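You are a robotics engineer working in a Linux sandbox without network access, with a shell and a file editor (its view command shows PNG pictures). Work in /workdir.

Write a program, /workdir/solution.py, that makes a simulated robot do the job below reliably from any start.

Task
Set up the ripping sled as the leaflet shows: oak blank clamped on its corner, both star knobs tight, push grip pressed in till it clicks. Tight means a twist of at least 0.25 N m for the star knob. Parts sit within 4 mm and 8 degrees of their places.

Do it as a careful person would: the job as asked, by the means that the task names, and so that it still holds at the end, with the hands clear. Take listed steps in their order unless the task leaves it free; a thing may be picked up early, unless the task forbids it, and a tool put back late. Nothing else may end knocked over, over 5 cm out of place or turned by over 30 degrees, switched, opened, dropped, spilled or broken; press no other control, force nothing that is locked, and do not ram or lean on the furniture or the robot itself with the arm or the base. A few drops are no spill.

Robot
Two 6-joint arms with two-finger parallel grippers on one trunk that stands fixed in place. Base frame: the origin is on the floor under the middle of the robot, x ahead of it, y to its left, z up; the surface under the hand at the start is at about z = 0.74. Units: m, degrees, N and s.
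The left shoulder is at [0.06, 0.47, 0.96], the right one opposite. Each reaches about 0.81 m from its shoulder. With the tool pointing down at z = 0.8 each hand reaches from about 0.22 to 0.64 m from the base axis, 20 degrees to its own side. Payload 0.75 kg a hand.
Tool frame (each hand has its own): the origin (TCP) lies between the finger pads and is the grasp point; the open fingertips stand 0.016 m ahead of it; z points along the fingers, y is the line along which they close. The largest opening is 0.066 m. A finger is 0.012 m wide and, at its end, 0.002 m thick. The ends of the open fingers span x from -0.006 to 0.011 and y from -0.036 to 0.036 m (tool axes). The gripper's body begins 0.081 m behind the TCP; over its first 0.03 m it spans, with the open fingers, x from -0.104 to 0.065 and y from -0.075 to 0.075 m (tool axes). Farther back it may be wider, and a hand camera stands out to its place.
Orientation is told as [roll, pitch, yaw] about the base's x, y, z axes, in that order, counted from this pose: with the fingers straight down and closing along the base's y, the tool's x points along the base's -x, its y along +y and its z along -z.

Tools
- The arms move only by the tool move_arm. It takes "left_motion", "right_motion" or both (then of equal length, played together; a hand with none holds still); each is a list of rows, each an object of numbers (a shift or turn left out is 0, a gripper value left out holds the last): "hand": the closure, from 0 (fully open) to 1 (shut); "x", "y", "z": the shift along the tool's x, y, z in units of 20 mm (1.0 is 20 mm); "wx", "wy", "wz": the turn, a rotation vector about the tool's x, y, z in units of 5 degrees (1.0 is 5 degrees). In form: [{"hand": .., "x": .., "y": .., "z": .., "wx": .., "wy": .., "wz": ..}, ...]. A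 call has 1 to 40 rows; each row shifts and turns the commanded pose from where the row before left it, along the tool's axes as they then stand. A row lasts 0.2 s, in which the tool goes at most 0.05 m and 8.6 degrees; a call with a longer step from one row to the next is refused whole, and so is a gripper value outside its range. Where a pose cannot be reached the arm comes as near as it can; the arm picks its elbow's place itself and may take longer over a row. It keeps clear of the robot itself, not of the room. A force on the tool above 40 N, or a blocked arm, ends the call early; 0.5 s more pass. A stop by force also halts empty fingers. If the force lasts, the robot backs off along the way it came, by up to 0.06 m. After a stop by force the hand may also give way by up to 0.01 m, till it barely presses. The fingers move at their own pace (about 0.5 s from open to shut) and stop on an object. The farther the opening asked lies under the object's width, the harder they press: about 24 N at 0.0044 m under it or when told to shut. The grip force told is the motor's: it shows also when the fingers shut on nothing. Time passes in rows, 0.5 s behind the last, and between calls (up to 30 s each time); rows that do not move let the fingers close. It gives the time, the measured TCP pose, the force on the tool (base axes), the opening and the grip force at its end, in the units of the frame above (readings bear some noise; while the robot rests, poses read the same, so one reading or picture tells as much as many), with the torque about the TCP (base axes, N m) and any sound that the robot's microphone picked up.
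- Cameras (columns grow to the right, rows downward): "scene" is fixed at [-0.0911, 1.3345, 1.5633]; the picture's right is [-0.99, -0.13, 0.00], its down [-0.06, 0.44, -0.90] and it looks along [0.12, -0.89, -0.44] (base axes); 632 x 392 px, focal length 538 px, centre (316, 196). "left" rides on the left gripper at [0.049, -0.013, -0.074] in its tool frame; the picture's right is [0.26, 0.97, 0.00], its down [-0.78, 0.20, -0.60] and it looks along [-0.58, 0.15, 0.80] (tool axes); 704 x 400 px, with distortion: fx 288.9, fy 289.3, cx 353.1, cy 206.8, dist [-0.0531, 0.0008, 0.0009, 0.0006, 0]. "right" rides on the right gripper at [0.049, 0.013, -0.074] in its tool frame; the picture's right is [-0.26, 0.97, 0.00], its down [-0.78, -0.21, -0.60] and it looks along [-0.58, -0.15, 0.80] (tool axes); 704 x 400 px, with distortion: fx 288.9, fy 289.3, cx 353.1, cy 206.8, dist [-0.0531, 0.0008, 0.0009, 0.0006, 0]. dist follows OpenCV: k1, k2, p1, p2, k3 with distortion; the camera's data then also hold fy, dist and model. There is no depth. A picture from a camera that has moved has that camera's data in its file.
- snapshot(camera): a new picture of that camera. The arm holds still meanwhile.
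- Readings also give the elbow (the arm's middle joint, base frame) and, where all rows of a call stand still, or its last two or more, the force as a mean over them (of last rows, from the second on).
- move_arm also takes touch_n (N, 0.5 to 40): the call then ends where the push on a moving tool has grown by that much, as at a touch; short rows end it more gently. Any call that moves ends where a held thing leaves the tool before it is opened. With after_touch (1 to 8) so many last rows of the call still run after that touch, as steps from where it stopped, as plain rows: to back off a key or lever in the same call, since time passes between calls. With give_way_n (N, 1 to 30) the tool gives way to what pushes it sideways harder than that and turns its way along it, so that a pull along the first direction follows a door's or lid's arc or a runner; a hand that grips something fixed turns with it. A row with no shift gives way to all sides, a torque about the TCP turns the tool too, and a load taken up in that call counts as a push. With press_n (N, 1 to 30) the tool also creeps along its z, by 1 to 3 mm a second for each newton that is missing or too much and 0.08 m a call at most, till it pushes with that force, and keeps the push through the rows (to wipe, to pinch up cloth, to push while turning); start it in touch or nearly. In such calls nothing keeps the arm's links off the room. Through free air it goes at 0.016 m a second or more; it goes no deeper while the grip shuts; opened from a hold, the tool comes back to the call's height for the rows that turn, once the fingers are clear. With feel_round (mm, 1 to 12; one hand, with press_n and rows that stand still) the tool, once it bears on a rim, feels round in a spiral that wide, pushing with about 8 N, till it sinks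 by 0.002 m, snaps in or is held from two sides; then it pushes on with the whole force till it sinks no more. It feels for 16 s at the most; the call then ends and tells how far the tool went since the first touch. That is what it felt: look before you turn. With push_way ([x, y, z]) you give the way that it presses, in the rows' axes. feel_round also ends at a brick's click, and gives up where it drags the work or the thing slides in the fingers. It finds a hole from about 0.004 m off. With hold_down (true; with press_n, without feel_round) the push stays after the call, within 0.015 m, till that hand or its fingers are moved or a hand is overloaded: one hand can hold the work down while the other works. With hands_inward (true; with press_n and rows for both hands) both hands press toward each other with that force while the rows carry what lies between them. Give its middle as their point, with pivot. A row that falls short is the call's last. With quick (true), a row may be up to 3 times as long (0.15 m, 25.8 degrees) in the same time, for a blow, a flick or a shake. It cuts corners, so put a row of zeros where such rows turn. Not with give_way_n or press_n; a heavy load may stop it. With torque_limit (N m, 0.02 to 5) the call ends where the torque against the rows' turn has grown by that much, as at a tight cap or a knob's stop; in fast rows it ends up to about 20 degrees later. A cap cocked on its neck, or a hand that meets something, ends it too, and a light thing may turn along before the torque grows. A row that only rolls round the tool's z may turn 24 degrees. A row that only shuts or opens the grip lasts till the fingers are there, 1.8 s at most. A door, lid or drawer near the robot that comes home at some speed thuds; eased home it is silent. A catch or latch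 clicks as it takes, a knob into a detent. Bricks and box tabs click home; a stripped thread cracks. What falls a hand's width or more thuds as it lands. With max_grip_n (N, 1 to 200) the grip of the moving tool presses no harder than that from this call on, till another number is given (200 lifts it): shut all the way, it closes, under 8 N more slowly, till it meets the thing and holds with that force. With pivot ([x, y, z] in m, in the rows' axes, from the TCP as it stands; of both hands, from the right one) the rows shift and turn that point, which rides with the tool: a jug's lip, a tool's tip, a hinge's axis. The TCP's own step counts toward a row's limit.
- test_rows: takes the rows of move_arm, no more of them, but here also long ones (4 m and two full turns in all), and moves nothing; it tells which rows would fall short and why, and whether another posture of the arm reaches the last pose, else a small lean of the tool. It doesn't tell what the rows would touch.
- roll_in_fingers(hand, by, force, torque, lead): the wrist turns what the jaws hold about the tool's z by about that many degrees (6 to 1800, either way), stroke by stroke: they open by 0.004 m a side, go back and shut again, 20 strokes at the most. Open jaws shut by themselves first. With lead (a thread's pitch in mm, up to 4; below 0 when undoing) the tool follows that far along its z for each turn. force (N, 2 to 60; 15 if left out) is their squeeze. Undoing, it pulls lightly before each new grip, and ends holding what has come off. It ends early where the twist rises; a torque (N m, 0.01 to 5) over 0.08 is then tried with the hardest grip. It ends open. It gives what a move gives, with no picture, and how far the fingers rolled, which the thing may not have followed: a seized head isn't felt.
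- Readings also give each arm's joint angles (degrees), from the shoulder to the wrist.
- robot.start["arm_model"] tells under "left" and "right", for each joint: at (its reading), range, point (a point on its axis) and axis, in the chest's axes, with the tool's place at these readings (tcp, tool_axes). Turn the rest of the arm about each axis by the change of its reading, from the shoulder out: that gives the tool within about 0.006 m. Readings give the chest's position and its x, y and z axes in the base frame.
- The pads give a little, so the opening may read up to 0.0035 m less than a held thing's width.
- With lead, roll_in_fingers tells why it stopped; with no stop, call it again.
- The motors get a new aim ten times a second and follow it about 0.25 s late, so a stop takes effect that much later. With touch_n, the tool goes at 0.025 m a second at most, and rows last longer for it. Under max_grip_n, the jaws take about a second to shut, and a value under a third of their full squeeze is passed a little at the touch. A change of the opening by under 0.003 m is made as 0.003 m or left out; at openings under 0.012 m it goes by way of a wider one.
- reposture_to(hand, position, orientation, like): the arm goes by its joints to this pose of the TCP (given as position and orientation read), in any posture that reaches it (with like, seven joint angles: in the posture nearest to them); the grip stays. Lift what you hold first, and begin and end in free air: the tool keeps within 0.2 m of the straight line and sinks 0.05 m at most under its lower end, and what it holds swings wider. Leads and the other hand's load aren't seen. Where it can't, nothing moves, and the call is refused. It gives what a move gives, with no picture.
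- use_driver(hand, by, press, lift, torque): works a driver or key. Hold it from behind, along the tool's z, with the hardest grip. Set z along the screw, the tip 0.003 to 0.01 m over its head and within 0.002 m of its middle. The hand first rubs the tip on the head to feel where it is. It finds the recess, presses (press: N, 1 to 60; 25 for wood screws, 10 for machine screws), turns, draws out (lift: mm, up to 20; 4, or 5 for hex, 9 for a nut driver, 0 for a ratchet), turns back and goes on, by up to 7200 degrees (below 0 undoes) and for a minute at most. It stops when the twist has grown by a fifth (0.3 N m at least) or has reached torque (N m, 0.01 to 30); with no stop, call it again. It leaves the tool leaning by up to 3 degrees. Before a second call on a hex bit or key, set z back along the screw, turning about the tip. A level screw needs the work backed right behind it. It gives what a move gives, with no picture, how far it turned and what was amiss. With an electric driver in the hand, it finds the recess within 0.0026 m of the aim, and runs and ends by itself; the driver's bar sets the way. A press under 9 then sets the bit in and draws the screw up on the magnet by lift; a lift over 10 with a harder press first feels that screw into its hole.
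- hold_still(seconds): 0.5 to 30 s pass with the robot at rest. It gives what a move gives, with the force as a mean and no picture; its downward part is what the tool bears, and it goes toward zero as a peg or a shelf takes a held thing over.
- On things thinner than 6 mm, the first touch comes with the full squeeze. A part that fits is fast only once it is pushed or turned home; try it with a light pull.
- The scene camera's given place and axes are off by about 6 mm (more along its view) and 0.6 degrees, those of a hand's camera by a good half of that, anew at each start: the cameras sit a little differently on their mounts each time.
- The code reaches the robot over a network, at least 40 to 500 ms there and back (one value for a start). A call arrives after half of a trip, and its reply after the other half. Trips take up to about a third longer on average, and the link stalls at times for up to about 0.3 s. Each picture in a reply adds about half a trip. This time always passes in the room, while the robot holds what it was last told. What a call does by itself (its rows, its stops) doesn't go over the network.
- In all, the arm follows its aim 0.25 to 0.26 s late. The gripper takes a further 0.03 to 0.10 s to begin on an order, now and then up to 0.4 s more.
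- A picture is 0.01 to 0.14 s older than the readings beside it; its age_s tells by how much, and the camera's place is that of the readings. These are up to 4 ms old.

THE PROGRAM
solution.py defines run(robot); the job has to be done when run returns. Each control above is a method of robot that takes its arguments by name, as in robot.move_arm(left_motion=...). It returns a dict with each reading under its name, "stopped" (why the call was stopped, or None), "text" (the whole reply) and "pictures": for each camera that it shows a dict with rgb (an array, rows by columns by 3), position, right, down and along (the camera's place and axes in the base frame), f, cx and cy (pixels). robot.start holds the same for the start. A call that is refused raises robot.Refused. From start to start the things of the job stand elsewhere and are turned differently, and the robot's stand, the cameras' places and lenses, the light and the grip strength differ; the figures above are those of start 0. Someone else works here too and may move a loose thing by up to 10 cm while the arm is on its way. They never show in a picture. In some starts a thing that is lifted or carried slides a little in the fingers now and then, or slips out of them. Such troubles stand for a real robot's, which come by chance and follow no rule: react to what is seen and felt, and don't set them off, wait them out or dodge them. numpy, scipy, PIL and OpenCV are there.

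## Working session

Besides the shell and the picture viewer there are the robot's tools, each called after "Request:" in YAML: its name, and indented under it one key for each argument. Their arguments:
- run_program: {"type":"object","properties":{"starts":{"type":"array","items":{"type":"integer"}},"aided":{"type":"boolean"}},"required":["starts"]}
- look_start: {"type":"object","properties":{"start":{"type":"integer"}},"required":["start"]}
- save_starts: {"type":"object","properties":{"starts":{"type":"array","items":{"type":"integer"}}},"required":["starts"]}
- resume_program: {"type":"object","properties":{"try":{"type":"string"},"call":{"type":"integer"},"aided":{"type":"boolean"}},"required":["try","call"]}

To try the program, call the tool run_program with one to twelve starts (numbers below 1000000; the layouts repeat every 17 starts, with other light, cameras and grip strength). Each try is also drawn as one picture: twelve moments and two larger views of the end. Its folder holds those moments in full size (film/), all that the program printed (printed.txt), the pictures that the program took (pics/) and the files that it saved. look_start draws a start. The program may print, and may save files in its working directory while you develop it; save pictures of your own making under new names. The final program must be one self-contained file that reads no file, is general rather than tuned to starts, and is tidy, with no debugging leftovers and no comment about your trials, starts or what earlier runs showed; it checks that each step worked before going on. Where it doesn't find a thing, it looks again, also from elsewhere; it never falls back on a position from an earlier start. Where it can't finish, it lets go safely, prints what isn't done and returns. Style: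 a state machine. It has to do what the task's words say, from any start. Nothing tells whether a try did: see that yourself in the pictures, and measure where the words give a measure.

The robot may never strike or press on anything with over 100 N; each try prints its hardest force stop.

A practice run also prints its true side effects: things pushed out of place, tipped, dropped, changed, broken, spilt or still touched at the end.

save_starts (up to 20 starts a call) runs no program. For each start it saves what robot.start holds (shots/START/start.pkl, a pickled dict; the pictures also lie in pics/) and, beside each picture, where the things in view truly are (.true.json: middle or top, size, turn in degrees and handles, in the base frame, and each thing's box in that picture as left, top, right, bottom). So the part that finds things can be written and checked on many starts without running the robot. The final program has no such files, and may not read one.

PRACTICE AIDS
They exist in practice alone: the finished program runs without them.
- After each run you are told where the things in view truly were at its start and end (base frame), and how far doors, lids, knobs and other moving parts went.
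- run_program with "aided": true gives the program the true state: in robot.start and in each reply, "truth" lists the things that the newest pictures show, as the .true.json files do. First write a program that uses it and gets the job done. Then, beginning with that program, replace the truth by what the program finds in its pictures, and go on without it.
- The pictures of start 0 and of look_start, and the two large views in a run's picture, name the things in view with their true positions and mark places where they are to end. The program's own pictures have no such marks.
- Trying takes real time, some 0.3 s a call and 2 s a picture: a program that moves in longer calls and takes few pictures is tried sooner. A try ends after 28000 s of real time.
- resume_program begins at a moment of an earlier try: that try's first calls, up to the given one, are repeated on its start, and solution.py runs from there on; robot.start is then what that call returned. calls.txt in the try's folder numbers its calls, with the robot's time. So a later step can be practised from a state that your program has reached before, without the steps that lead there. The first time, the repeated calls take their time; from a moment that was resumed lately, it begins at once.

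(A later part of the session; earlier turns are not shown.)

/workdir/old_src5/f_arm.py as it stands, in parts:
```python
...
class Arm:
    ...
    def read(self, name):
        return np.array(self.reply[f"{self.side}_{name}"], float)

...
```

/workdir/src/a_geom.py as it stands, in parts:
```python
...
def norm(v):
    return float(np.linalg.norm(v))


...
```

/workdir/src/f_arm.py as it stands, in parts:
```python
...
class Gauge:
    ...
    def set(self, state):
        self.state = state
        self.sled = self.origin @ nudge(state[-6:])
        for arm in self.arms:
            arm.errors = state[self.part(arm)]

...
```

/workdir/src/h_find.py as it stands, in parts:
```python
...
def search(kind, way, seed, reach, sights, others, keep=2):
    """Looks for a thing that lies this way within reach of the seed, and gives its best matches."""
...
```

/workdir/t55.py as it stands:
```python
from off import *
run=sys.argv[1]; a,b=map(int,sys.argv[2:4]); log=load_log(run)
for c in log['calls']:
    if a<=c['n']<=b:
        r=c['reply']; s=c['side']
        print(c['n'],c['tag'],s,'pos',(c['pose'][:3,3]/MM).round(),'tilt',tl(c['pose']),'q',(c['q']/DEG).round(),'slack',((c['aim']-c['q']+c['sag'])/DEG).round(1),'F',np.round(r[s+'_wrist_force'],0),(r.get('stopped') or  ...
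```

```bash
cd /workdir; cat > t61.py <<'EOF'
import glob,re,collections
import numpy as np
def vec(s): return np.array([float(x) for x in s.split()])
tot=collections.Counter(); 
for f in sorted(glob.glob('runs/0[1-9]*/log.txt')):
    L=open(f).read().split('\n'); kind=None
    for i,l in enumerate(L):
        m=re.match(r'\[\d+\] PLAN ([a-z ]+?) \[',l)
        if m: kind=m.group(1); plan=l
        if re.search(r'\]    entered',l) and kind:
            tot[kind,'n']+=1
            seg=[]
            for k in L[i+1:i+40]:
                seg.append(k)
                if re.search(r' (IN|NOT IN) \[|threaded|TROUBLE',k): break
            if any('felt' in k for k in seg):
                tot[kind,'felt']+=1
                nxt=[k for k in L[i+len(seg):i+len(seg)+8] if 'SEATED?' in k]
                print(f[5:-8],kind,re.search(r'(left|right) tilt \d+ > \d+ pad \[.*?\]',plan).group(0) if '>' in plan else '',l.split('entered')[1],'|',[k.split('felt')[1] for k in seg if 'felt [' in k],'|',seg[-1].split(']',1)[1].strip()[:60],'|',re.sub(r'\[.*?\]','',nxt[0].split('?')[1]) if nxt and 'NOT' not in seg[-1] else '')
print(tot)
EOF
./py t61.py | cut -c1-220
```

```text
021_start105 end stop left tilt 12 > 12 pad [ 0.  0. 26.]  [-1.2  1.  -0.8] | [' [ 0.6 -0.4 -0.3]'] | IN [ 0.2 -0.6 -0.2] [-0.1  0.7  1.7] |  end stop 0.71 156  free 0.73 
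021_start106 push grip right tilt 35 > 48 pad [ 0.  0. 29.]  [0.4 1.4 1.1] | [' [-1.6 -3.9  1.9]'] | IN [ 0.7 -0.3  1.8] [0.4 0.8 0.6] |  push grip 0.83 37  free 0.85 
021_start110 vee block left tilt 0 > 0 pad [ 0.  0. 15.]  [ 2.2 -1.6 -0.1] | [' [-3.6  1.7 -0.1]'] | IN [-1.4  0.6 -0.5] [ 0.3  0.9 -0. ] |  vee block 0.85 248  free 0.86 
021_start110 clamp bar left tilt 6 > 6 pad [0.  0.  8.5]  [ 1.3 -1.8 -0.6] | [' [ 0.   0.8 -1. ]'] | IN [ 0.   0.7 -1. ] [ 0.1  0.2 -0.4] |  clamp bar 0.85 170  free 0.83 
021_start112 vee block left tilt 0 > 0 pad [ 0.  0. 15.]  [ 1.8 -1.9  0.5] | [' [-2.   1.4 -0.2]'] | IN [0.4 0.5 0. ] [ 0.3  0.3 -0.2] |  vee block 0.69 229  free 0.72 
022_start127 push grip right tilt 48 > 48 pad [ 0.  0. 29.]  [0.4 0.5 0.6] | [' [ 2.9 -1.3  6.2]'] | IN [3.7 0.7 5.9] [-0.1  6.  -1. ] |  push grip 0.74 46  free 0.73 
022_start127 clamp bar left tilt 36 > 41 pad [-34.8  -0.5  12.8]  [ 0.2 -0.6 -0.3] | [' [-1.8  1.5  2.6]'] | IN [ 0.1 -0.   1.9] [-1.3 -0.8  0.2] |  clamp bar 0.77 226  free 0.84 
022_start131 vee block left tilt 0 > 0 pad [ 0.  0. 15.]  [ 0.8 -2.4 -0.4] | [' [-1.5  1.1 -0.2]'] | IN [-0.9  0.6 -0.1] [ 1.1  0.5 -0.2] |  vee block 0.72 248  free 0.73 
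022_start131 end stop left tilt 0 > 0 pad [ 0.  0. 26.]  [ 0.1 -1.6 -1. ] | [' [ 1.   0.4 -1.7]'] | IN [ 0.5  0.5 -1. ] [ 0.1 -1.1 -0. ] |  end stop 0.66 168  free 0.70 
022_start132 heel post right tilt 24 > 24 pad [ 0.  0. 28.]  [-2.1 -0.  -1.9] | [' [-3.2 -2.2 10.4]'] | NOT IN [-1.1  0.4 10.4] [-0.6  0.4  0.1] | 
022_start132 heel post right tilt 24 > 24 pad [ 0.  0. 28.]  [-0.9  0.9 -2.9] | [' [-1.  -0.5 10. ]'] | NOT IN [0.4 1.  9.7] [-0.8  0.7 -0.3] | 
022_start132 heel post right tilt 24 > 24 pad [ 0.  0. 28.]  [-2.7 -2.4 -2.8] | [' [-1.   0.1  8.7]'] | NOT IN [16.3  7.1  6.5] [-1.5  5.1  0.3] | 
022_start133 clamp bar left tilt 2 > 6 pad [-22.2  -0.1  12. ]  [ 1.  -1.  -0.9] | [' [0.2 0.8 7.3]'] | NOT IN [-0.2  0.4 11.7] [  0.1 -10.1   0.9] | 
022_start134 end stop left tilt 0 > 0 pad [ 0.  0. 26.]  [ 1.5 -2.4 -1. ] | [' [ 1.5 -0.4 -0.9]'] | IN [ 0.8 -0.6  0. ] [-1.2 -3.2  0.8] |  end stop 0.67 158  free 0.70 
022_start134 end stop right tilt 30 > 30 pad [ 0.  0. 26.]  [-1.1 -0.2 -1.5] | [' [-2.1 -2.9 -0.9]'] | IN [-0.5 -2.2  0.1] [-0.4 -0.6  0.4] |  end stop 0.75 110  free 0.80 
022_start134 clamp bar left tilt 12 > 12 pad [0.  0.  8.5]  [ 1.1 -2.  -0.7] | [' [ 0.6 -0.4 -0.8]'] | IN [ 0.9 -0.6 -0.6] [-0.1 -0.6 -0.3] |  clamp bar 0.76 229  free 0.79 
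022_start135 end stop left tilt 0 > 0 pad [ 0.  0. 26.]  [ 0.8 -0.8 -1.6] | [' [-1.6  1.  -1.2]'] | IN [-0.4  0.1 -1.2] [-0.8  1.1 -0.1] |  end stop 0.72 166  free 0.81 
023_start0 end stop left tilt 42 > 34 pad [-6.  -0.5 22.7]  [-0.1 -0.4 -0.6] | [' [ 2.2 -0.8  6.2]'] | NOT IN [ 3.7 -1.3  6.2] [-0.5 -5.  -2.8] | 
023_start0 end stop left tilt 39 > 24 pad [-11.   -2.3  20.2]  [ 0.3 -0.6 -3.5] | [' [-10.4   2.6   2.5]'] | IN [-12.7   3.1   1.3] [-1.3  1.1  0.5] |  end stop 0.38 113  free 0.56 
023_start1 end stop right tilt 0 > 0 pad [ 0.  0. 26.]  [-1.7  0.9 -1.4] | [' [-0.4 -0.2 -1.7]'] | IN [ 0.8 -0.4 -2. ] [-0.4 -0.2  1. ] |  end stop 0.66 161  free 0.67 
023_start3 end stop left tilt 12 > 12 pad [ 0.  0. 26.]  [ 1.5 -1.7 -0.7] | [' [ 2.6 -1.6 12.4]'] | NOT IN [ 1.4 -1.9 13. ] [ 0.6  0.8 -1. ] | 
023_start3 end stop right tilt 41 > 48 pad [ 0.   0.  25.7]  [-0.3  1.3  0.5] | [' [-4.7 -0.9 -0.1]'] | IN [ 1.  -0.2 -0.3] [ 0.5 -0.6 -0. ] |  end stop 0.80 165  free 0.82 
023_start3 push grip right tilt 29 > 54 pad [ 0.  0. 29.]  [0.1 1.4 0.2] | [' [ 2.8  1.6 11.6]'] | NOT IN [ 8.5  1.1 10.5] [ 0.9 23.9 -0.7] | 
023_start5 end stop right tilt 18 > 18 pad [ 0.   0.  25.7]  [-1.2  0.5 -0.9] | [' [ 0.4 -0.5 -0.2]'] | IN [ 2.1 -0.1  0.4] [1.1 2.  0.5] |  end stop 0.61 149  free 0.66 
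023_start6 vee block left tilt 48 > 42 pad [ 0.  0. 15.]  [ 1.  -2.2  0.1] | [' [ 0.2  1.  -0.2]'] | IN [0.5 0.4 1.2] [ 0.3 -2.5  0.1] |  vee block 0.68 248  free 0.67 
023_start6 heel post right tilt 42 > 42 pad [ 0.  0. 28.]  [-1.4  0.5 -0.2] | [' [-1.8 -3.4  0.2]'] | IN [-0.1 -0.6  0.8] [-0.7 -1.3 -1. ] |  heel post 0.68 218  free 0.71 
025_start19 heel post right tilt 0 > 0 pad [ 0.  0. 28.]  [ 1.7  0.5 -0.1] | [' [ 0.  -0.1 -0.3]'] | IN [ 0.1  0.2 -0. ] [-0.2 -0.1  0. ] |  heel post 0.66 217  free 0.65 
025_start26 end stop left tilt 42 > 42 pad [ 0.  0. 44.]  [-0.8 -1.1 -0.7] | [' [ 0.5  0.5 -0. ]'] | IN [1.2 0.2 0.3] [-0.3 -0.4  0.3] |  end stop 0.73 164  free 0.76 
025_start26 push grip right tilt 34 > 48 pad [ 0.  0. 29.]  [ 0.5  1.2 -0.4] | [' [ 0.5 -0.4  1.2]'] | IN [ 0.5 -0.1  1.1] [ 0.1 -0.2 -0.4] |  push grip 0.77 35  free 0.88 
025_start27 clamp bar left tilt 36 > 36 pad [-22.    0.    8.5]  [-1.  -1.8 -1.5] | [' [-0.8  2.2 -0.9]'] | IN [ 0.5 -0.1  0.6] [ 1.8 -2.7  0. ] |  clamp bar 0.74 226  free 0.78 
025_start28 heel post right tilt 0 > 0 pad [ 0.  0. 28.]  [ 1.4  1.3 -0.4] | [' [ 0.3  0.3 -0.7]'] | IN [0.3 0.2 0. ] [ 0.1 -0.5 -0. ] |  heel post 0.81 217  free 0.81 
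026_start136 vee block left tilt 0 > 0 pad [ 0.  0. 15.]  [ 0.7 -1.9 -0.4] | [' [-0.2  0.7 -0.3]'] | IN [ 0.8 -0.  -0.2] [-0.3 -0.3 -0.2] |  vee block 0.65 248  free 0.71 
026_start138 end stop right tilt 6 > 6 pad [-0.   0.  25.7]  [-0.5 -0.3 -1.2] | [' [-0.5 -1.1 -1.1]'] | IN [-0.3 -1.3 -0.9] [0.1 0.3 0. ] |  end stop 0.78 114  free 0.91 
026_start138 clamp bar left tilt 36 > 36 pad [0.  0.  8.5]  [ 2.4 -0.  -0.7] | [' [ 0.1  1.3 -0.9]'] | IN [ 0.1  0.7 -1.4] [-0.2 -1.5  0.5] |  clamp bar 0.78 223  free 0.82 
026_start139 end stop left tilt 12 > 12 pad [ 0.  0. 26.]  [ 0.2 -1.  -1.1] | [' [ 2.4 -2.7 13. ]'] | NOT IN [ 1.2 -3.1 12.5] [-0.7 -0.2 -0.8] | 
026_start139 end stop right tilt 36 > 36 pad [ 0.  0. 26.]  [ 0.5 -0.   0.1] | [' [-5.3 -2.   5.1]'] | IN [-4.  -0.3  4.7] [-0.7 10.3  0.1] |  end stop 0.50 157  free 0.71 
026_start139 end stop right tilt 5 > 6 pad [ 0.  0. 26.]  [ 0.7 -3.1 -1.1] | [' [ 0.8  0.8 11.9]'] | NOT IN [ 1.1  1.2 11.9] [-1.2 -3.  -0.3] | 
026_start140 push grip right tilt 35 > 48 pad [ 0.  0. 29.]  [-0.   1.9  2.9] | [' [-1.  -1.7  1.8]'] | IN [-0.  -0.7  1.8] [ 0.6 -0.1 -0.6] |  push grip 0.75 47  free 0.88 
026_start140 heel post left tilt 54 > 54 pad [-0.  0. 52.]  [ 0.1 -2.5  0.1] | [' [ 3.6 -1.6  9.2]'] | NOT IN [ 3.5 -1.1 12.1] [ 1.8 -5.7  0.2] | 
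026_start141 vee block left tilt 18 > 18 pad [ 0.  0. 15.]  [ 0.1 -2.   0. ] | [' [-2.8  2.4 -0.1]'] | IN [-0.1  0.   0. ] [-0.5  0.4 -0. ] |  vee block 0.86 231  free 0.87 
026_start141 end stop right tilt 12 > 12 pad [ 0.  0. 26.]  [1.5 1.  2.7] | [' [ 1.1  1.  17.1]'] | NOT IN [ 1.2  3.1 16.9] [-1.5  0.4 -1.3] | 
026_start141 heel post right tilt 30 > 30 pad [-0.  0. 28.]  [-0.3 -1.8 -2.1] | [' [ 1.3  1.5 -1.8]'] | IN [ 1.   1.  -2.5] [0.2 0.8 0.2] |  heel post 0.78 218  free 0.79 
029_start142 end stop left tilt 0 > 0 pad [ 0.  0. 26.]  [-2.3  0.1 -1.3] | [' [-0.6 -0.1 -1.4]'] | IN [ 0.6  0.1 -1. ] [-0.7  1.5  0.1] |  end stop 0.78 154  free 0.79 
029_start143 vee block right tilt 0 > 0 pad [ 0.  0. 15.]  [1.7 2.1 0.1] | [' [-1.9 -2.5 -0.7]'] | IN [-0.2 -0.3  0. ] [0.4 0.1 0. ] |  vee block 0.68 221  free 0.70 
029_start143 heel post right tilt 36 > 36 pad [ 0.  0. 28.]  [-0.3 -0.7 -1.8] | [' [-0.7 -0.4 -0.3]'] | IN [-0.5 -0.4 -0.2] [-0.3  0.3 -0.2] |  heel post 0.54 213  free 0.64 
029_start143 clamp bar left tilt 18 > 18 pad [0.  0.  8.5]  [-1.8  1.6 -1.4] | [' [-0.2  0.1 -1.8]'] | IN [-0.2  0.2 -1.1] [ 1.3 -0.  -0. ] |  clamp bar 0.80 174  free 0.80 
029_start145 end stop left tilt 42 > 42 pad [ 0.  0. 44.]  [-0.5 -2.5 -0.7] | [' [-4.6  1.3 -0.4]'] | IN [-0.7  0.1  0.4] [ 1.   0.  -0.6] |  end stop 0.73 157  free 0.73 
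029_start145 heel post right tilt 0 > 0 pad [ 0.  0. 28.]  [ 1.5  0.9 -1.9] | [' [-1.   0.  -1.9]'] | IN [-1.6  0.4 -1.4] [-0.5 -0.1  0.2] |  heel post 0.75 214  free 0.74 
029_start146 end stop right tilt 0 > 0 pad [ 0.  0. 26.]  [-1.9 -1.5 -1.4] | [' [ 2.2 -1.4  7.5]'] | IN [4.7 0.1 2.2] [ 0.2 -8.7  1.3] |  end stop 0.49 156  free 0.69 
029_start146 end stop right tilt 3 > 6 pad [ 0.  -0.  25.7]  [ 1.9  0.2 -0.7] | [' [-1.2 -1.2 -1.5]'] | IN [-0.4 -0.8 -0.7] [-0.6 -0.9  0.4] |  end stop 0.59 160  free 0.71 
029_start146 heel post right tilt 54 > 54 pad [ 0.  0. 40.]  [ 3.4  0.7 -0.2] | [' [-0.8 -0.8  0. ]'] | IN [-0.4 -0.6 -0.3] [-1.2 -0.4 -0.5] |  heel post 0.73 213  free 0.72 
029_start147 clamp bar right tilt 12 > 12 pad [0.  0.  8.5]  [-3.7 -2.  -0. ] | [' [ 0.1  0.9 -0.8]'] | IN [ 0.1  0.9 -1.5] [-1.2  0.5  0.3] |  clamp bar 0.67 219  free 0.77 
029_start151 clamp bar right tilt 0 > 0 pad [0.  0.  8.5]  [ 1.2  2.  -0.8] | [' [-1.3 -0.9  0. ]'] | IN [-1.2 -0.8  0.2] [ 0.7 -0.8  0.1] |  clamp bar 0.79 160  free 0.82 
037_start153 clamp bar right tilt 0 > 0 pad [0.  0.  8.5]  [2.  1.3 0.1] | [' [-1.3 -0.4 -0.5]'] | IN [-0.6 -1.1 -2.1] [-0.8 -1.   0.7] |  clamp bar 0.75 171  free 0.76 
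037_start154 heel post right tilt 24 > 24 pad [ 0.  0. 28.]  [0.1 0.4 0.1] | [' [ 2.6  2.9 10.6]'] | NOT IN [ 1.3  4.6 10.9] [-1.7 -2.4  0.9] | 
037_start155 heel post right tilt 0 > 0 pad [ 0.  0. 28.]  [ 2.2  2.  -0.6] | [' [-0.9 -0.9 -2.2]'] | IN [-1.1 -0.3 -0.1] [-0.2  0.9  0.3] |  heel post 0.60 217  free 0.63 
037_start155 heel post right tilt 6 > 6 pad [ 0.  0. 28.]  [ 1.8  1.3 -0.3] | [' [-0.3 -0.1 -0.6]'] | IN [-0.3 -0.1 -0.1] [0.2 0.2 0. ] |  heel post 0.49 214  free 0.58 
037_start156 end stop left tilt 12 > 12 pad [ 0.  0. 26.]  [-1.1  1.  -1.2] | [' [-0.6  1.  -1. ]'] | IN [ 0.1  0.5 -0.7] [-0.6 -0.1  0.1] |  end stop 0.74 141  free 0.74 
037_start156 end stop right tilt 36 > 36 pad [ 0.  0. 26.]  [1.3 0.4 0.3] | [' [-2.4 -1.9  0.8]'] | IN [-0.8 -1.1  0.7] [-1.1 -2.7  1.2] |  end stop 0.75 166  free 0.79 
037_start157 end stop right tilt 0 > 0 pad [ 0.  0. 26.]  [ 3.   1.2 -0.4] | [' [-0.1 -0.2 -0.6]'] | IN [ 0.6 -0.3 -1.1] [-0.4 -0.3  1.2] |  end stop 0.69 160  free 0.69 
037_start157 push grip right tilt 35 > 48 pad [ 0.  0. 29.]  [-0.6 -0.5  0.6] | [' [-0.2 -1.5  1.6]'] | IN [ 0.7 -0.3  1.7] [0.1 0.5 0.1] |  push grip 0.76 47  free 0.79 
037_start158 clamp bar right tilt 0 > 0 pad [0.  0.  8.5]  [-0.6 -0.1 -0.2] | [' [-2.5 -3.7 -2.6]'] | IN [-2.6 -4.  -2.8] [-3.6 -1.5  0.6] |  clamp bar 0.79 170  free 0.79 
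040_start159 end stop left tilt 30 > 30 pad [ 0.  0. 26.]  [-0.4  2.3 -0.1] | [' [-5.8 -0.1  6.1]'] | IN [-7.5 -0.6  4.4] [-0.9 27.2 -0.5] |  end stop 0.48 130  free 0.77 
040_start159 end stop right tilt 17 > 18 pad [ 0.  0. 26.]  [-0.1  1.  -1.3] | [' [-4.4  1.4  7.6]'] | NOT IN [-5.3  1.8  6.9] [ 0.4 -3.9  0.2] | 
040_start159 end stop right tilt 27 > 27 pad [ 5.9 -1.2 29.6]  [-0.1 -1.1 -1.2] | [' [-2.2  1.8  8. ]'] | NOT IN [-3.   2.8  7.3] [ 0.5 -2.6  1.3] | 
040_start159 end stop right tilt 27 > 27 pad [ 5.9 -1.2 29.6]  [1.3 2.7 0.4] | [' [-3.8  1.   6.4]'] | IN [-7.8  2.4  3.5] [0.3 0.6 0.7] |  end stop 0.34 106  free 0.63 
040_start160 heel post left tilt 24 > 24 pad [-0.  0. 28.]  [ 0.9 -0.  -1.1] | [' [-4.8 -2.3  5.7]'] | IN [-20.6  -2.1   5.8] [-6.4  1.1 -0.8] |  heel post 0.14 627  free 0.34 
040_start161 end stop right tilt 0 > 0 pad [ 0.  0. 26.]  [ 1.9  0.8 -0.8] | [' [-2.9 -0.6  7.7]'] | IN [-8.3  0.3  4.6] [ 0.8 27.3  1.3] |  end stop 0.66 167  free 0.76 
040_start163 vee block left tilt 30 > 30 pad [-15.   0.  19.]  [ 0.7 -2.2  0.3] | [' [-1.8  2.  -0.5]'] | IN [-0.1  0.4 -0.3] [-0.  -1.4 -0.1] |  vee block 0.83 219  free 0.85 
040_start164 end stop right tilt 24 > 24 pad [ 0.   0.  25.7]  [1.1 1.5 0.4] | [' [-1.  -0.2  0.2]'] | IN [-0.4  1.   0.1] [ 1.4 -0.5  0.1] |  end stop 0.73 110  free 0.77 
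040_start164 push grip right tilt 35 > 48 pad [ 0.  0. 61.]  [ 1.4 -0.3  0.8] | [' [ 1.4 -0.1 12.2]'] | NOT IN [ 2.1  1.5 13.2] [ 2.5 -1.1 -0.3] | 
Counter({('washer', 'n'): 206, ('end stop', 'n'): 102, ('star knob', 'n'): 102, ('heel post', 'n'): 97, ('vee block', 'n'): 95, ('clamp bar', 'n'): 90, ('push grip', 'n'): 47, ('blank', 'n'): 44, ('end stop', 'felt'): 30
```

```bash
cd /workdir; cat > t62.py <<'EOF'
import glob,re,collections
import numpy as np
def vec(s): return np.array([float(x) for x in s.split()])
n=0
for f in sorted(glob.glob('runs/0[1-9]*/log.txt')):
    L=open(f).read().split('\n')
    for i,l in enumerate(L):
        m=re.search(r'SEATED\? ([a-z ]+) ([\d.]+) (\d+) \[(.*?)\] free ([\d.]+) \[(.*?)\]',l)
        if m:
            n+=1; a,b,v=float(m.group(2)),float(m.group(5)),vec(m.group(6))
            far=np.linalg.norm(v[:3])>3.2 or np.linalg.norm(v[3:])>7
            if far and b>a-0.02: print(f[5:-8],l.split(']')[0],m.group(1),a,m.group(3),b,v,L[i+1].split(']',1)[1][:25])
print(n)
EOF
./py t62.py | cut -c1-220
```

```text
020_start7 [244 end stop 0.67 164 0.74 [ 2.5  0.3  2.2 -0.2 -2.1  3. ]  TICK t 419
020_start7 [305 end stop 0.62 111 0.7 [ 1.9 -1.2  2.3 -0.9 -1.4 -2.1]  TICK t 516
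020_start7 [399 heel post 0.53 213 0.61 [-0.5  0.2 -3.3 -0.1  1.3 -0. ]  TICK t 660
020_start7 [474 blank 0.32 453 0.4 [-12.5   2.5   5.2  -0.4   5.    0.2]  TROUBLE the blank isn't 
020_start7 [524 blank 0.4 441 0.77 [-4.  -0.1  0.5 -0.3 13.2 -0. ]  TROUBLE the blank isn't 
020_start7 [560 blank 0.4 433 0.77 [-2.9 -3.2  2.2 -0.3 12.7  0.2]  TROUBLE the blank isn't 
020_start7 [612 blank 0.45 443 0.78 [-0.4 -0.6  3.7  1.7 12.2 -0.2]  TROUBLE the blank isn't 
020_start7 [657 blank 0.5 446 0.78 [-1.2  1.   3.8  0.9 12.1 -0.2]  TROUBLE the blank isn't 
020_start7 [698 blank 0.45 448 0.75 [-1.7 -1.7  3.7  0.1 12.1 -0.4]  TROUBLE the blank isn't 
020_start7 [756 blank 0.3 374 0.8 [-1.   2.9  3.5  0.9 12.6 -1.3]  TROUBLE the blank isn't 
020_start7 [800 blank 0.36 426 0.77 [-0.2 -0.8  3.3  1.3 11.9 -0.2]  TROUBLE the blank isn't 
020_start7 [844 blank 0.27 445 0.3 [-11.3  -2.2   8.2   1.4   8.2  -1.1]  TROUBLE the blank isn't 
020_start7 [892 blank 0.45 448 0.73 [-1.6 -0.   3.2 -0.1 12.1 -0.6]  TROUBLE the blank isn't 
020_start7 [930 blank 0.46 452 0.76 [-0.6 -1.4  3.3  0.1 11.8 -0.5]  TROUBLE the blank isn't 
020_start9 [333 heel post 0.71 214 0.72 [-0.8 -0.4 -3.3 -1.   0.8  0.6]  TICK t 661
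020_start9 [371 blank 0.61 446 0.74 [ 0.6 -3.6 -1.3 -0.1  1.6  0. ]  TROUBLE the blank isn't 
020_start9 [446 blank 0.23 435 0.3 [11.8 -5.3 10.   3.7  0.5  3.6]  TROUBLE the blank isn't 
020_start9 [497 blank 0.56 425 0.77 [-1.2 -3.5  2.2 -2.4  2.  -1.7]  TROUBLE the blank isn't 
020_start9 [540 blank 0.53 449 0.72 [-0.4  3.9  2.9 -2.5  3.3 -0.6]  TROUBLE the blank isn't 
021_start105 [215 end stop 0.64 168 0.76 [-1.3  0.2  8.  -1.   0.7 -2.5]  TROUBLE the end stop isn
021_start105 [355 heel post 0.62 214 0.7 [ 0.3  0.  -3.5 -0.5 -0.2 -0.1]  TICK t 685
021_start106 [231 end stop 0.75 161 0.77 [-0.2 -0.   7.  -2.  -0.5 -2.6]  TICK t 402
021_start106 [309 heel post 0.67 212 0.74 [ 0.3 -0.8 -3.6 -0.7 -0.6  0. ]  TICK t 543
022_start127 [102 vee block 0.35 248 0.79 [  2.6   0.1   3.7   0.4 -10.   -0.2]  TROUBLE the vee block is
022_start127 [406 heel post 0.6 212 0.65 [ 1.2  0.2 -3.7  0.3 -0.1  0. ]  TICK t 696
022_start131 [299 heel post 0.56 213 0.63 [ 0.1  0.5 -3.6 -0.2 -0.3 -0. ]  TICK t 469
022_start132 [264 end stop 0.7 168 0.78 [-0.9  0.5  8.5 -0.7  0.2 -1.5]  TICK t 477
022_start132 [483 heel post 0.04 216 0.17 [-4.3 -2.3  3.8 -0.1 -0.5 -0.8]     SEATED? heel post 0.0
022_start132 [487 heel post 0.05 640 0.11 [-6.6  0.1  5.1  2.1  2.2 -0.7]  TROUBLE the heel post is
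022_start132 [552 heel post 0.61 212 0.77 [ 0.7  2.3 -3.1  2.  -0.6  0.2]     SEATED? heel post 0.7
022_start133 [362 heel post 0.58 211 0.61 [-0.7  1.8 -3.5  1.6  0.  -0. ]  TICK t 645
022_start134 [1307 heel post 0.52 216 0.62 [ 1.8 -0.8 -3.8 -0.8 -0.3 -0. ]  TICK t 2153
022_start134 [1345 heel post 0.6 214 0.66 [-0.1  0.1 -3.6  0.   1.1  0. ]  TICK t 2214
022_start135 [185 end stop 0.72 166 0.81 [-1.5  0.   7.4  1.7  0.4  2.1]  TICK t 385
022_start135 [341 heel post 0.67 212 0.72 [ 0.8 -0.1 -3.1 -0.3  0.3  0.2]  TICK t 692
022_start135 [483 clamp bar 0.68 244 0.71 [-2.4  0.7  2.1  1.9  1.8  0.2]  TICK t 952
023_start0 [283 end stop 0.38 113 0.56 [12.1 -0.1  0.4 -3.9  0.9  1.4]     SEATED? end stop 0.26
023_start0 [287 end stop 0.26 386 0.36 [10.8  0.9  1.7 -0.4  6.7 -2. ]  TROUBLE the end stop isn
023_start0 [417 end stop 0.65 148 0.77 [ -1.3   1.6 -10.6   1.4  -0.1  -1.8]  TICK t 915
023_start0 [626 heel post 0.16 219 0.26 [-4.1  2.6  0.7  0.1  1.1 -0. ]     SEATED? heel post 0.1
023_start1 [128 vee block 0.41 217 0.72 [ 2.4 -2.8  7.3 -0.1  0.4 -0.2]  TROUBLE the vee block is
023_start1 [153 vee block 0.48 217 0.73 [ 2.4 -1.3  6.3  1.4  2.9 -0.3]  TROUBLE the vee block is
023_start3 [227 end stop 0.27 118 0.43 [-0.8 -0.1  6.4 -5.8 -3.2 -0.7]     SEATED? end stop 0.34
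023_start3 [231 end stop 0.34 393 0.34 [-0.1 -0.1  5.5  1.4  2.  -2.3]  TROUBLE the end stop isn
023_start3 [266 end stop 0.62 117 0.84 [ 4.2  0.   0.9  1.3 -5.7  0.6]     SEATED? end stop 0.43
023_start3 [270 end stop 0.43 348 0.52 [ 2.1  0.8 -7.4 -0.5 -2.3 -1.6]  TROUBLE the end stop isn
023_start3 [619 heel post 0.12 215 0.36 [  4.6  -9.  136.6  -2.3   6.   -3.5]     SEATED? heel post 0.1
023_start3 [623 heel post 0.1 517 0.18 [-5.1 -0.8 -0.1  0.4  0.6 -0. ]  TROUBLE the heel post is
023_start4 [109 vee block 0.25 215 0.37 [ 1.   1.2 -0.4 -5.9 -4.1  0.1]     SEATED? vee block 0.2
023_start4 [113 vee block 0.24 584 0.32 [ 0.  -0.8 -7.1 -6.9 -3.8  0.7]  TROUBLE the vee block is
023_start5 [80 vee block 0.3 216 0.56 [-0.7  0.7  8.3 -4.2 -1.3  0.1]     SEATED? vee block 0.3
023_start5 [84 vee block 0.32 659 0.37 [-0.7  0.7  6.6 -2.8 -1.6  0.4]  TROUBLE the vee block is
023_start5 [177 end stop 0.67 106 0.81 [-1.   0.2 10.6  4.1  7.4  0.9]     SEATED? end stop 0.38
023_start5 [181 end stop 0.38 429 0.63 [-0.8  0.4 12.3  5.7  7.3 -1.4]  TROUBLE the end stop isn
023_start5 [219 end stop 0.71 160 0.78 [ 0.   0.3  6.9 -1.2  0.4  1.6]  TICK t 394
023_start5 [426 heel post 0.66 214 0.68 [-0.5 -0.1 -3.4 -0.2  1.  -0.1]  TICK t 720
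023_start6 [135 vee block 0.42 216 0.49 [-0.8  0.4 -3.7  4.5  3.6  0.2]     SEATED? vee block 0.3
023_start6 [139 vee block 0.3 678 0.36 [ 1.4 -0.3 -7.   1.6 -0.4  0.7]  TROUBLE the vee block is
023_start6 [563 blank 0.69 430 0.72 [-2.  -2.7 -1.2 -0.6 -1.7  0.8]  TICK t 947
025_start19 [242 end stop 0.79 116 0.85 [ 1.   0.5  4.   0.8 -0.6 -0.4]  TICK t 431
025_start19 [470 heel post 0.56 215 0.6 [-0.1  0.9 -3.5  0.4 -0.5 -0.1]  TICK t 850
025_start25 [262 end stop 0.62 167 0.76 [-1.4 -0.1  7.6 -1.9  0.3 -2.6]     SEATED? end stop 0.66
025_start26 [327 end stop 0.65 115 0.77 [-0.8 -0.4  3.4 -0.1  1.2  0.8]     SEATED? end stop 0.72
025_start26 [395 heel post 0.09 215 0.23 [ 8.3 -3.4 37.2 -3.9  0.4 -0.1]     SEATED? heel post 0.1
025_start26 [399 heel post 0.14 642 0.22 [-3.9 -4.1  0.9 -2.9  1.3 -0. ]  TROUBLE the heel post is
025_start26 [512 heel post 0.57 212 0.73 [-0.9  2.9 -2.7  2.1  0.4  0. ]     SEATED? heel post 0.5
025_start26 [588 clamp bar 0.19 267 0.21 [-4.2  0.8 -1.  -6.6 -2.8 -1.6]     SEATED? clamp bar 0.1
025_start26 [592 clamp bar 0.15 815 0.19 [-7.5 -0.3 -0.5 -7.4  1.5 -1. ]  TROUBLE the clamp bar is
025_start26 [749 clamp bar 0.66 215 0.8 [-0.4  1.2 -3.1  1.9  1.1  0.9]     SEATED? clamp bar 0.7
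025_start28 [401 heel post 0.69 213 0.74 [-0.3 -0.1 -3.4 -0.5 -0.1 -0.1]  TICK t 689
025_start28 [491 clamp bar 0.24 171 0.29 [-4.  -1.5 -2.   1.2  3.3  0. ]     SEATED? clamp bar 0.2
025_start28 [495 clamp bar 0.21 662 0.23 [-2.9 -1.5 -4.4 -2.   7.7 -0.4]  TROUBLE the clamp bar is
026_start136 [224 end stop 0.58 110 0.62 [-0.5 -1.   3.  -2.1  1.1  2.7]  TICK t 486
026_start136 [319 heel post 0.46 215 0.51 [-1.1  1.7 -3.6  0.3  0.8  0. ]  TICK t 637
026_start136 [440 clamp bar 0.73 156 0.86 [-1.4  0.2 -3.2 -0.2  0.8 -0.5]     SEATED? clamp bar 0.7
026_start139 [239 end stop 0.65 139 0.76 [ 0.9  1.   3.4  0.2  1.  -0.1]  TICK t 412
026_start139 [275 end stop 0.5 157 0.71 [-0.7 -0.6  7.  -2.  10.2 -0.3]     SEATED? end stop 0.41
026_start139 [279 end stop 0.41 466 0.7 [-0.5 -1.1  5.7 -2.1 10.5 -0.4]  TROUBLE the end stop isn
026_start139 [333 end stop 0.6 168 0.74 [ 1.2 -0.1  8.8  1.7  0.  -2. ]     SEATED? end stop 0.58
026_start139 [432 heel post 0.57 212 0.63 [ 0.7  0.  -3.7 -0.4 -0.3  0.1]  TICK t 727
026_start140 [301 heel post 0.62 215 0.68 [-0.4  0.3 -3.3  0.3 -0.2 -0. ]  TICK t 501
026_start140 [497 clamp bar 0.77 218 0.82 [-1.   1.5 -3.   6.6  1.6 -0. ]  TICK t 811
026_start141 [299 end stop 0.8 166 0.86 [-1.7  0.5  8.  -0.8  0.5 -1.1]  TICK t 613
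029_start142 [95 vee block 0.28 248 0.82 [ 1.8 -0.   3.5  0.2 -9.8  0.2]  TROUBLE the vee block is
029_start142 [355 heel post 0.67 214 0.7 [-0.8  0.1 -3.2 -0.7  0.6  0. ]  TICK t 567
029_start143 [241 end stop 0.62 165 0.72 [-1.9  0.1  6.4 -0.6  1.  -2.3]  TICK t 464
029_start143 [324 heel post 0.54 213 0.64 [-0.2  0.1 -4.  -0.4  0.6 -0.2]  TICK t 609
029_start143 [438 blank 0.63 450 0.68 [-1.2  2.9 -0.7 -0.6 -1.9  0.8]  TICK t 806
029_start145 [171 end stop 0.75 165 0.8 [ 0.4  0.3  5.6 -1.3 -1.  -1.4]  TICK t 317
029_start146 [224 end stop 0.49 156 0.69 [ 1.9 -0.8  4.4 -0.1 -9.2 -0.9]     SEATED? end stop 0.39
029_start146 [228 end stop 0.39 439 0.67 [ 1.5  0.   4.1  0.8 -9.1  0. ]  TROUBLE the end stop isn
029_start147 [180 end stop 0.66 112 0.71 [-1.3 -1.3  3.  -0.6  0.6  1.9]  TICK t 288
029_start147 [323 heel post 0.51 214 0.57 [ 0.1 -0.1 -3.9 -1.4  0.   0. ]  TICK t 491
029_start151 [218 end stop 0.73 111 0.73 [-1.  -1.3  2.8 -0.6  1.1  2. ]  TICK t 409
029_start151 [425 clamp bar 0.67 226 0.76 [-1.2  0.3 -3.9  1.3  2.   0.1]  TICK t 740
032_start146 [650 washer 0.32 280 0.31 [-6.7  0.9 -0.7 -0.1  1.4 -0. ]  TROUBLE the washer isn't
037_start153 [206 end stop 0.67 113 0.7 [ 1.   1.   3.2  0.5 -0.8  1.3]  TICK t 335
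037_start155 [131 vee block 0.33 222 0.7 [-1.7  0.6  3.   0.3  9.4  0.3]  TROUBLE the vee block is
037_start155 [201 end stop 0.81 112 0.87 [-1.   0.4  3.3 -0.2  1.  -0.4]  TICK t 310
037_start155 [353 heel post 0.49 214 0.58 [ 0.   0.9 -4.2 -0.1 -0.3  0. ]  TICK t 533
037_start156 [237 end stop 0.75 166 0.79 [-1.3  0.3  8.1 -0.6  0.3 -1.5]  TICK t 478
037_start156 [457 clamp bar 0.56 208 0.75 [ 0.3  0.3 -4.2 -0.7  0.6  1. ]     SEATED? clamp bar 0.6
037_start157 [123 vee block 0.46 241 0.83 [  2.7  -0.    3.6   0.9 -10.5   0.4]  TROUBLE the vee block is
040_start159 [244 end stop 0.48 130 0.77 [-6.6  0.2  6.9 -0.3 34.8 -0.5]  TROUBLE the end stop isn
040_start159 [337 end stop 0.34 106 0.63 [-1.5 -0.2  9.   5.5  2.6 -2.7]     SEATED? end stop 0.30
040_start159 [341 end stop 0.3 412 0.31 [ 1.6  0.6 -3.5  1.5 -2.8  1. ]  TROUBLE the end stop isn
040_start159 [390 end stop 0.71 159 0.71 [ 2.8  1.  -5.4 -0.3  2.2  1.4]  TICK t 758
040_start160 [288 heel post 0.57 213 0.7 [ 0.4  0.2 -4.5 -0.3  0.6  0.5]     SEATED? heel post 0.5
040_start160 [364 heel post 0.14 627 0.34 [ -3.8 -28.8   9.1  -7.7  -1.7  -0.6]  TROUBLE the heel post is
040_start161 [224 end stop 0.66 167 0.76 [-6.6 -0.   8.  -0.3 35.3 -0.6]  TICK t 394
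040_start163 [190 end stop 0.71 112 0.84 [-1.1  0.7  3.3  0.3  1.2 -0.2]     SEATED? end stop 0.62
040_start163 [248 end stop 0.64 169 0.7 [-0.1 -0.1  5.5 -1.5 -0.5 -2.8]  TICK t 423
040_start164 [341 heel post 0.59 214 0.64 [-0.   0.6 -3.6 -0.1 -0.4 -0. ]  TICK t 596
040_start164 [513 clamp bar 0.74 218 0.77 [-0.9  2.3 -3.2  7.2  1.6  0.3]  TICK t 872
633
```

```bash
cd /workdir; cat > t63.py <<'EOF'
import glob,re,collections
import numpy as np
def vec(s): return np.array([float(x) for x in s.split()])
R=[]
for f in sorted(glob.glob('runs/0[2-9]*/log.txt')):
    L=open(f).read().split('\n'); kind=None
    for i,l in enumerate(L):
        m=re.match(r'\[\d+\] PLAN ([a-z ]+?) \[.*?\] (left|right) tilt \d+ [>~] (\d+).*to \[(.*?)\]',l)
        if m: kind,side,tilt,to=m.group(1),m.group(2),int(m.group(3)),vec(m.group(4))
        m=re.search(r'\]    entered \[(.*?)\]',l)
        if m and kind and kind not in('blank',) and not (kind=='washer' and ('161' in f or '153' in f)):
            e=vec(m.group(1)); s=re.search(r'settled \[(.*?)\] (\d+)',L[i-1])
            if not s: continue
            sh=np.array([60,470 if side=='left' else -470]); r=to[:2]-sh; d=np.linalg.norm(r); r/=d; t=np.array([-r[1],r[0]])
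            sv=vec(s.group(1)); felt=any('felt' in k for k in L[i+1:i+4])
            R.append((kind,tilt,d,e[:2]@r,e[:2]@t,e[2],-sv[:2]@r,-sv[:2]@t,-sv[2],int(s.group(2)),felt))
A=np.array([r[1:] for r in R],float); K=np.array([r[0] for r in R])
np.set_printoptions(precision=2,suppress=True)
for k in sorted(set(K)):
    a=A[K==k]; print(k,len(a),'entered rad/tan/z mean',a[:,2:5].mean(0),'sd',a[:,2:5].std(0),'settled',a[:,5:8].mean(0),a[:,5:8].std(0),'felt',a[:,9].mean())
for lo,hi in((0,10),(10,25),(25,40),(40,70)):
    a=A[(A[:,0]>=lo)&(A[:,0]<hi)]; print(lo,hi,len(a),a[:,2:5].mean(0),a[:,2:5].std(0),'delta',(a[:,2:4]-a[:,5:7]).mean(0),(a[:,2:4]-a[:,5:7]).std(0),'felt',a[:,9].mean())
print(np.histogram(A[:,2],np.arange(-4,4.1,.5))[0]); print(np.histogram(A[:,2],np.arange(-4,4.1,.5),weights=A[:,9])[0])
print(np.histogram(A[:,3],np.arange(-4,4.1,.5))[0]); print(np.histogram(A[:,3],np.arange(-4,4.1,.5),weights=A[:,9])[0])
EOF
./py t63.py; ./py t55.py 040_start161 202 218
```

```text
clamp bar 90 entered rad/tan/z mean [-0.16 -0.01 -1.95] sd [1.39 0.66 1.87] settled [-0.13  0.01 -0.54] [0.9  0.45 1.37] felt 0.08888888888888889
end stop 102 entered rad/tan/z mean [-0.12 -0.16 -1.37] sd [1.2  0.73 1.16] settled [-0.06 -0.1  -0.12] [0.71 0.35 1.09] felt 0.2647058823529412
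heel post 97 entered rad/tan/z mean [-0.17 -0.12 -1.26] sd [1.19 0.81 1.36] settled [-0.07  0.02 -0.57] [0.82 0.68 1.52] felt 0.15463917525773196
push grip 47 entered rad/tan/z mean [ 0.21 -0.09 -0.35] sd [0.89 0.69 1.32] settled [-0.15  0.05 -0.4 ] [0.55 0.49 0.78] felt 0.14893617021276595
star knob 102 entered rad/tan/z mean [1.55 0.1  3.71] sd [2.08 0.75 6.69] settled [0.54 0.15 3.21] [0.96 0.68 5.15] felt 0.0
vee block 95 entered rad/tan/z mean [ 0.02 -0.09 -1.15] sd [1.21 0.7  1.42] settled [-0.02 -0.06 -0.13] [0.71 0.49 1.13] felt 0.08421052631578947
washer 81 entered rad/tan/z mean [-0.   -0.   -1.06] sd [0.99 0.62 1.96] settled [-0.02  0.02 -0.19] [0.6  0.43 1.17] felt 0.0
0 10 224 [ 0.09 -0.1  -1.19] [1.34 0.62 3.  ] delta [ 0.03 -0.1 ] [1.29 0.58] felt 0.11160714285714286
10 25 189 [0.32 0.04 0.26] [1.83 0.66 4.78] delta [ 0.22 -0.04] [1.41 0.55] felt 0.09523809523809523
25 40 75 [ 0.11  0.05 -0.29] [1.44 0.77 3.43] delta [0.24 0.1 ] [1.   0.66] felt 0.10666666666666667
40 70 126 [ 0.3  -0.16 -0.25] [1.23 0.88 2.09] delta [ 0.33 -0.13] [0.94 0.68] felt 0.1111111111111111
[  1   0   5  17  29  55  96 106  92  71  47  29  20  16   3   6]
[ 1.  0.  0.  4.  2.  2.  9.  1.  4.  7.  8. 10.  9.  6.  1.  0.]
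[  0   1   1   2  17  27  92 187 166  76  34   8   3   0   0   0]
[ 0.  1.  0.  1.  2.  8.  9. 14. 12.  7.  9.  2.  0.  0.  0.  0.]
203 step right pos [ 461. -100.  799.] tilt 0 q [  43.   50.   63.   -3.   69. -133.] slack [-0.4  0.3  0.3 -0.2 -0.1  0.5] F [1. 1. 0.]  
204 step right pos [459. -99. 801.] tilt 1 q [  43.   50.   62.   -2.   70. -133.] slack [-0.4  0.  -0.3  0.1 -0.2 -0.5] F [-3. -3. -0.]  
205 step right pos [461. -98. 802.] tilt 1 q [  43.   50.   62.   -2.   70. -133.] slack [-0.4 -0.1 -0.1 -0.1 -0.4 -0.6] F [-3. -3. -0.]  
206 step right pos [462. -99. 798.] tilt 1 q [  43.   50.   62.   -3.   70. -134.] slack [-0.4  0.7  0.1  0.  -0.  -0.5] F [-1. -1.  4.]  
207 follow right pos [462. -99. 798.] tilt 1 q [  43.   50.   63.   -3.   69. -133.] slack [-0.2  1.2  0.1  0.1  0.1 -0.4] F [-3. -0. 10.]  
208 bear right pos [461. -99. 797.] tilt 1 q [  43.   50.   63.   -3.   69. -133.] slack [-0.   1.3  0.5  0.   0.1 -0. ] F [ 0. -0. 10.]  
209 feel right pos [ 457. -100.  792.] tilt 1 q [  43.   50.   64.   -3.   68. -134.] slack [ 0.   1.1  0.4  0.  -0.1  0. ] F [-1. -1.  0.] stopped in row 3 (right hand): it sank and bears again, or i 
210 sync right pos [ 457. -100.  792.] tilt 1 q [  43.   50.   64.   -3.   68. -134.] slack [-0.   0.  -0.1  0.   0.  -0. ] F [-1.  1. -1.]  
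211 follow right pos [ 457. -100.  792.] tilt 1 q [  43.   50.   64.   -3.   68. -134.] slack [-0.   1.2  0.1  0.  -0.4 -0. ] F [-3. -1.  7.]  
212 bear right pos [ 456. -101.  791.] tilt 1 q [  43.   50.   64.   -2.   68. -134.] slack [-0.   1.2  0.5 -0.1 -0.   0. ] F [-1.  0.  5.]  
213 follow right pos [ 455. -100.  790.] tilt 1 q [  43.   50.   65.   -2.   67. -134.] slack [-0.2  1.5  0.3 -0.1 -0.4 -0.1] F [-4. -1. 10.]  
214 follow right pos [454. -99. 787.] tilt 1 q [  43.   50.   64.   -2.   68. -134.] slack [-0.3  1.4 -0.2 -0.3 -0.9 -0.2] F [-7. -4. 10.]  
215 follow right pos [454. -99. 786.] tilt 1 q [  43.   50.   64.   -2.   68. -134.] slack [-0.4  1.4 -0.1 -0.3 -1.  -0.3] F [-11.  -7.  14.]  
216 follow right pos [454. -99. 786.] tilt 1 q [  43.   50.   64.   -2.   68. -134.] slack [-0.6  1.6 -0.4 -0.3 -0.7 -0.3] F [-8. -5. 11.]  
217 bear right pos [454. -99. 786.] tilt 1 q [  43.   51.   64.   -2.   68. -134.] slack [-0.   1.2  0.7 -0.  -0.2  0. ] F [-1. -1.  8.]  
```

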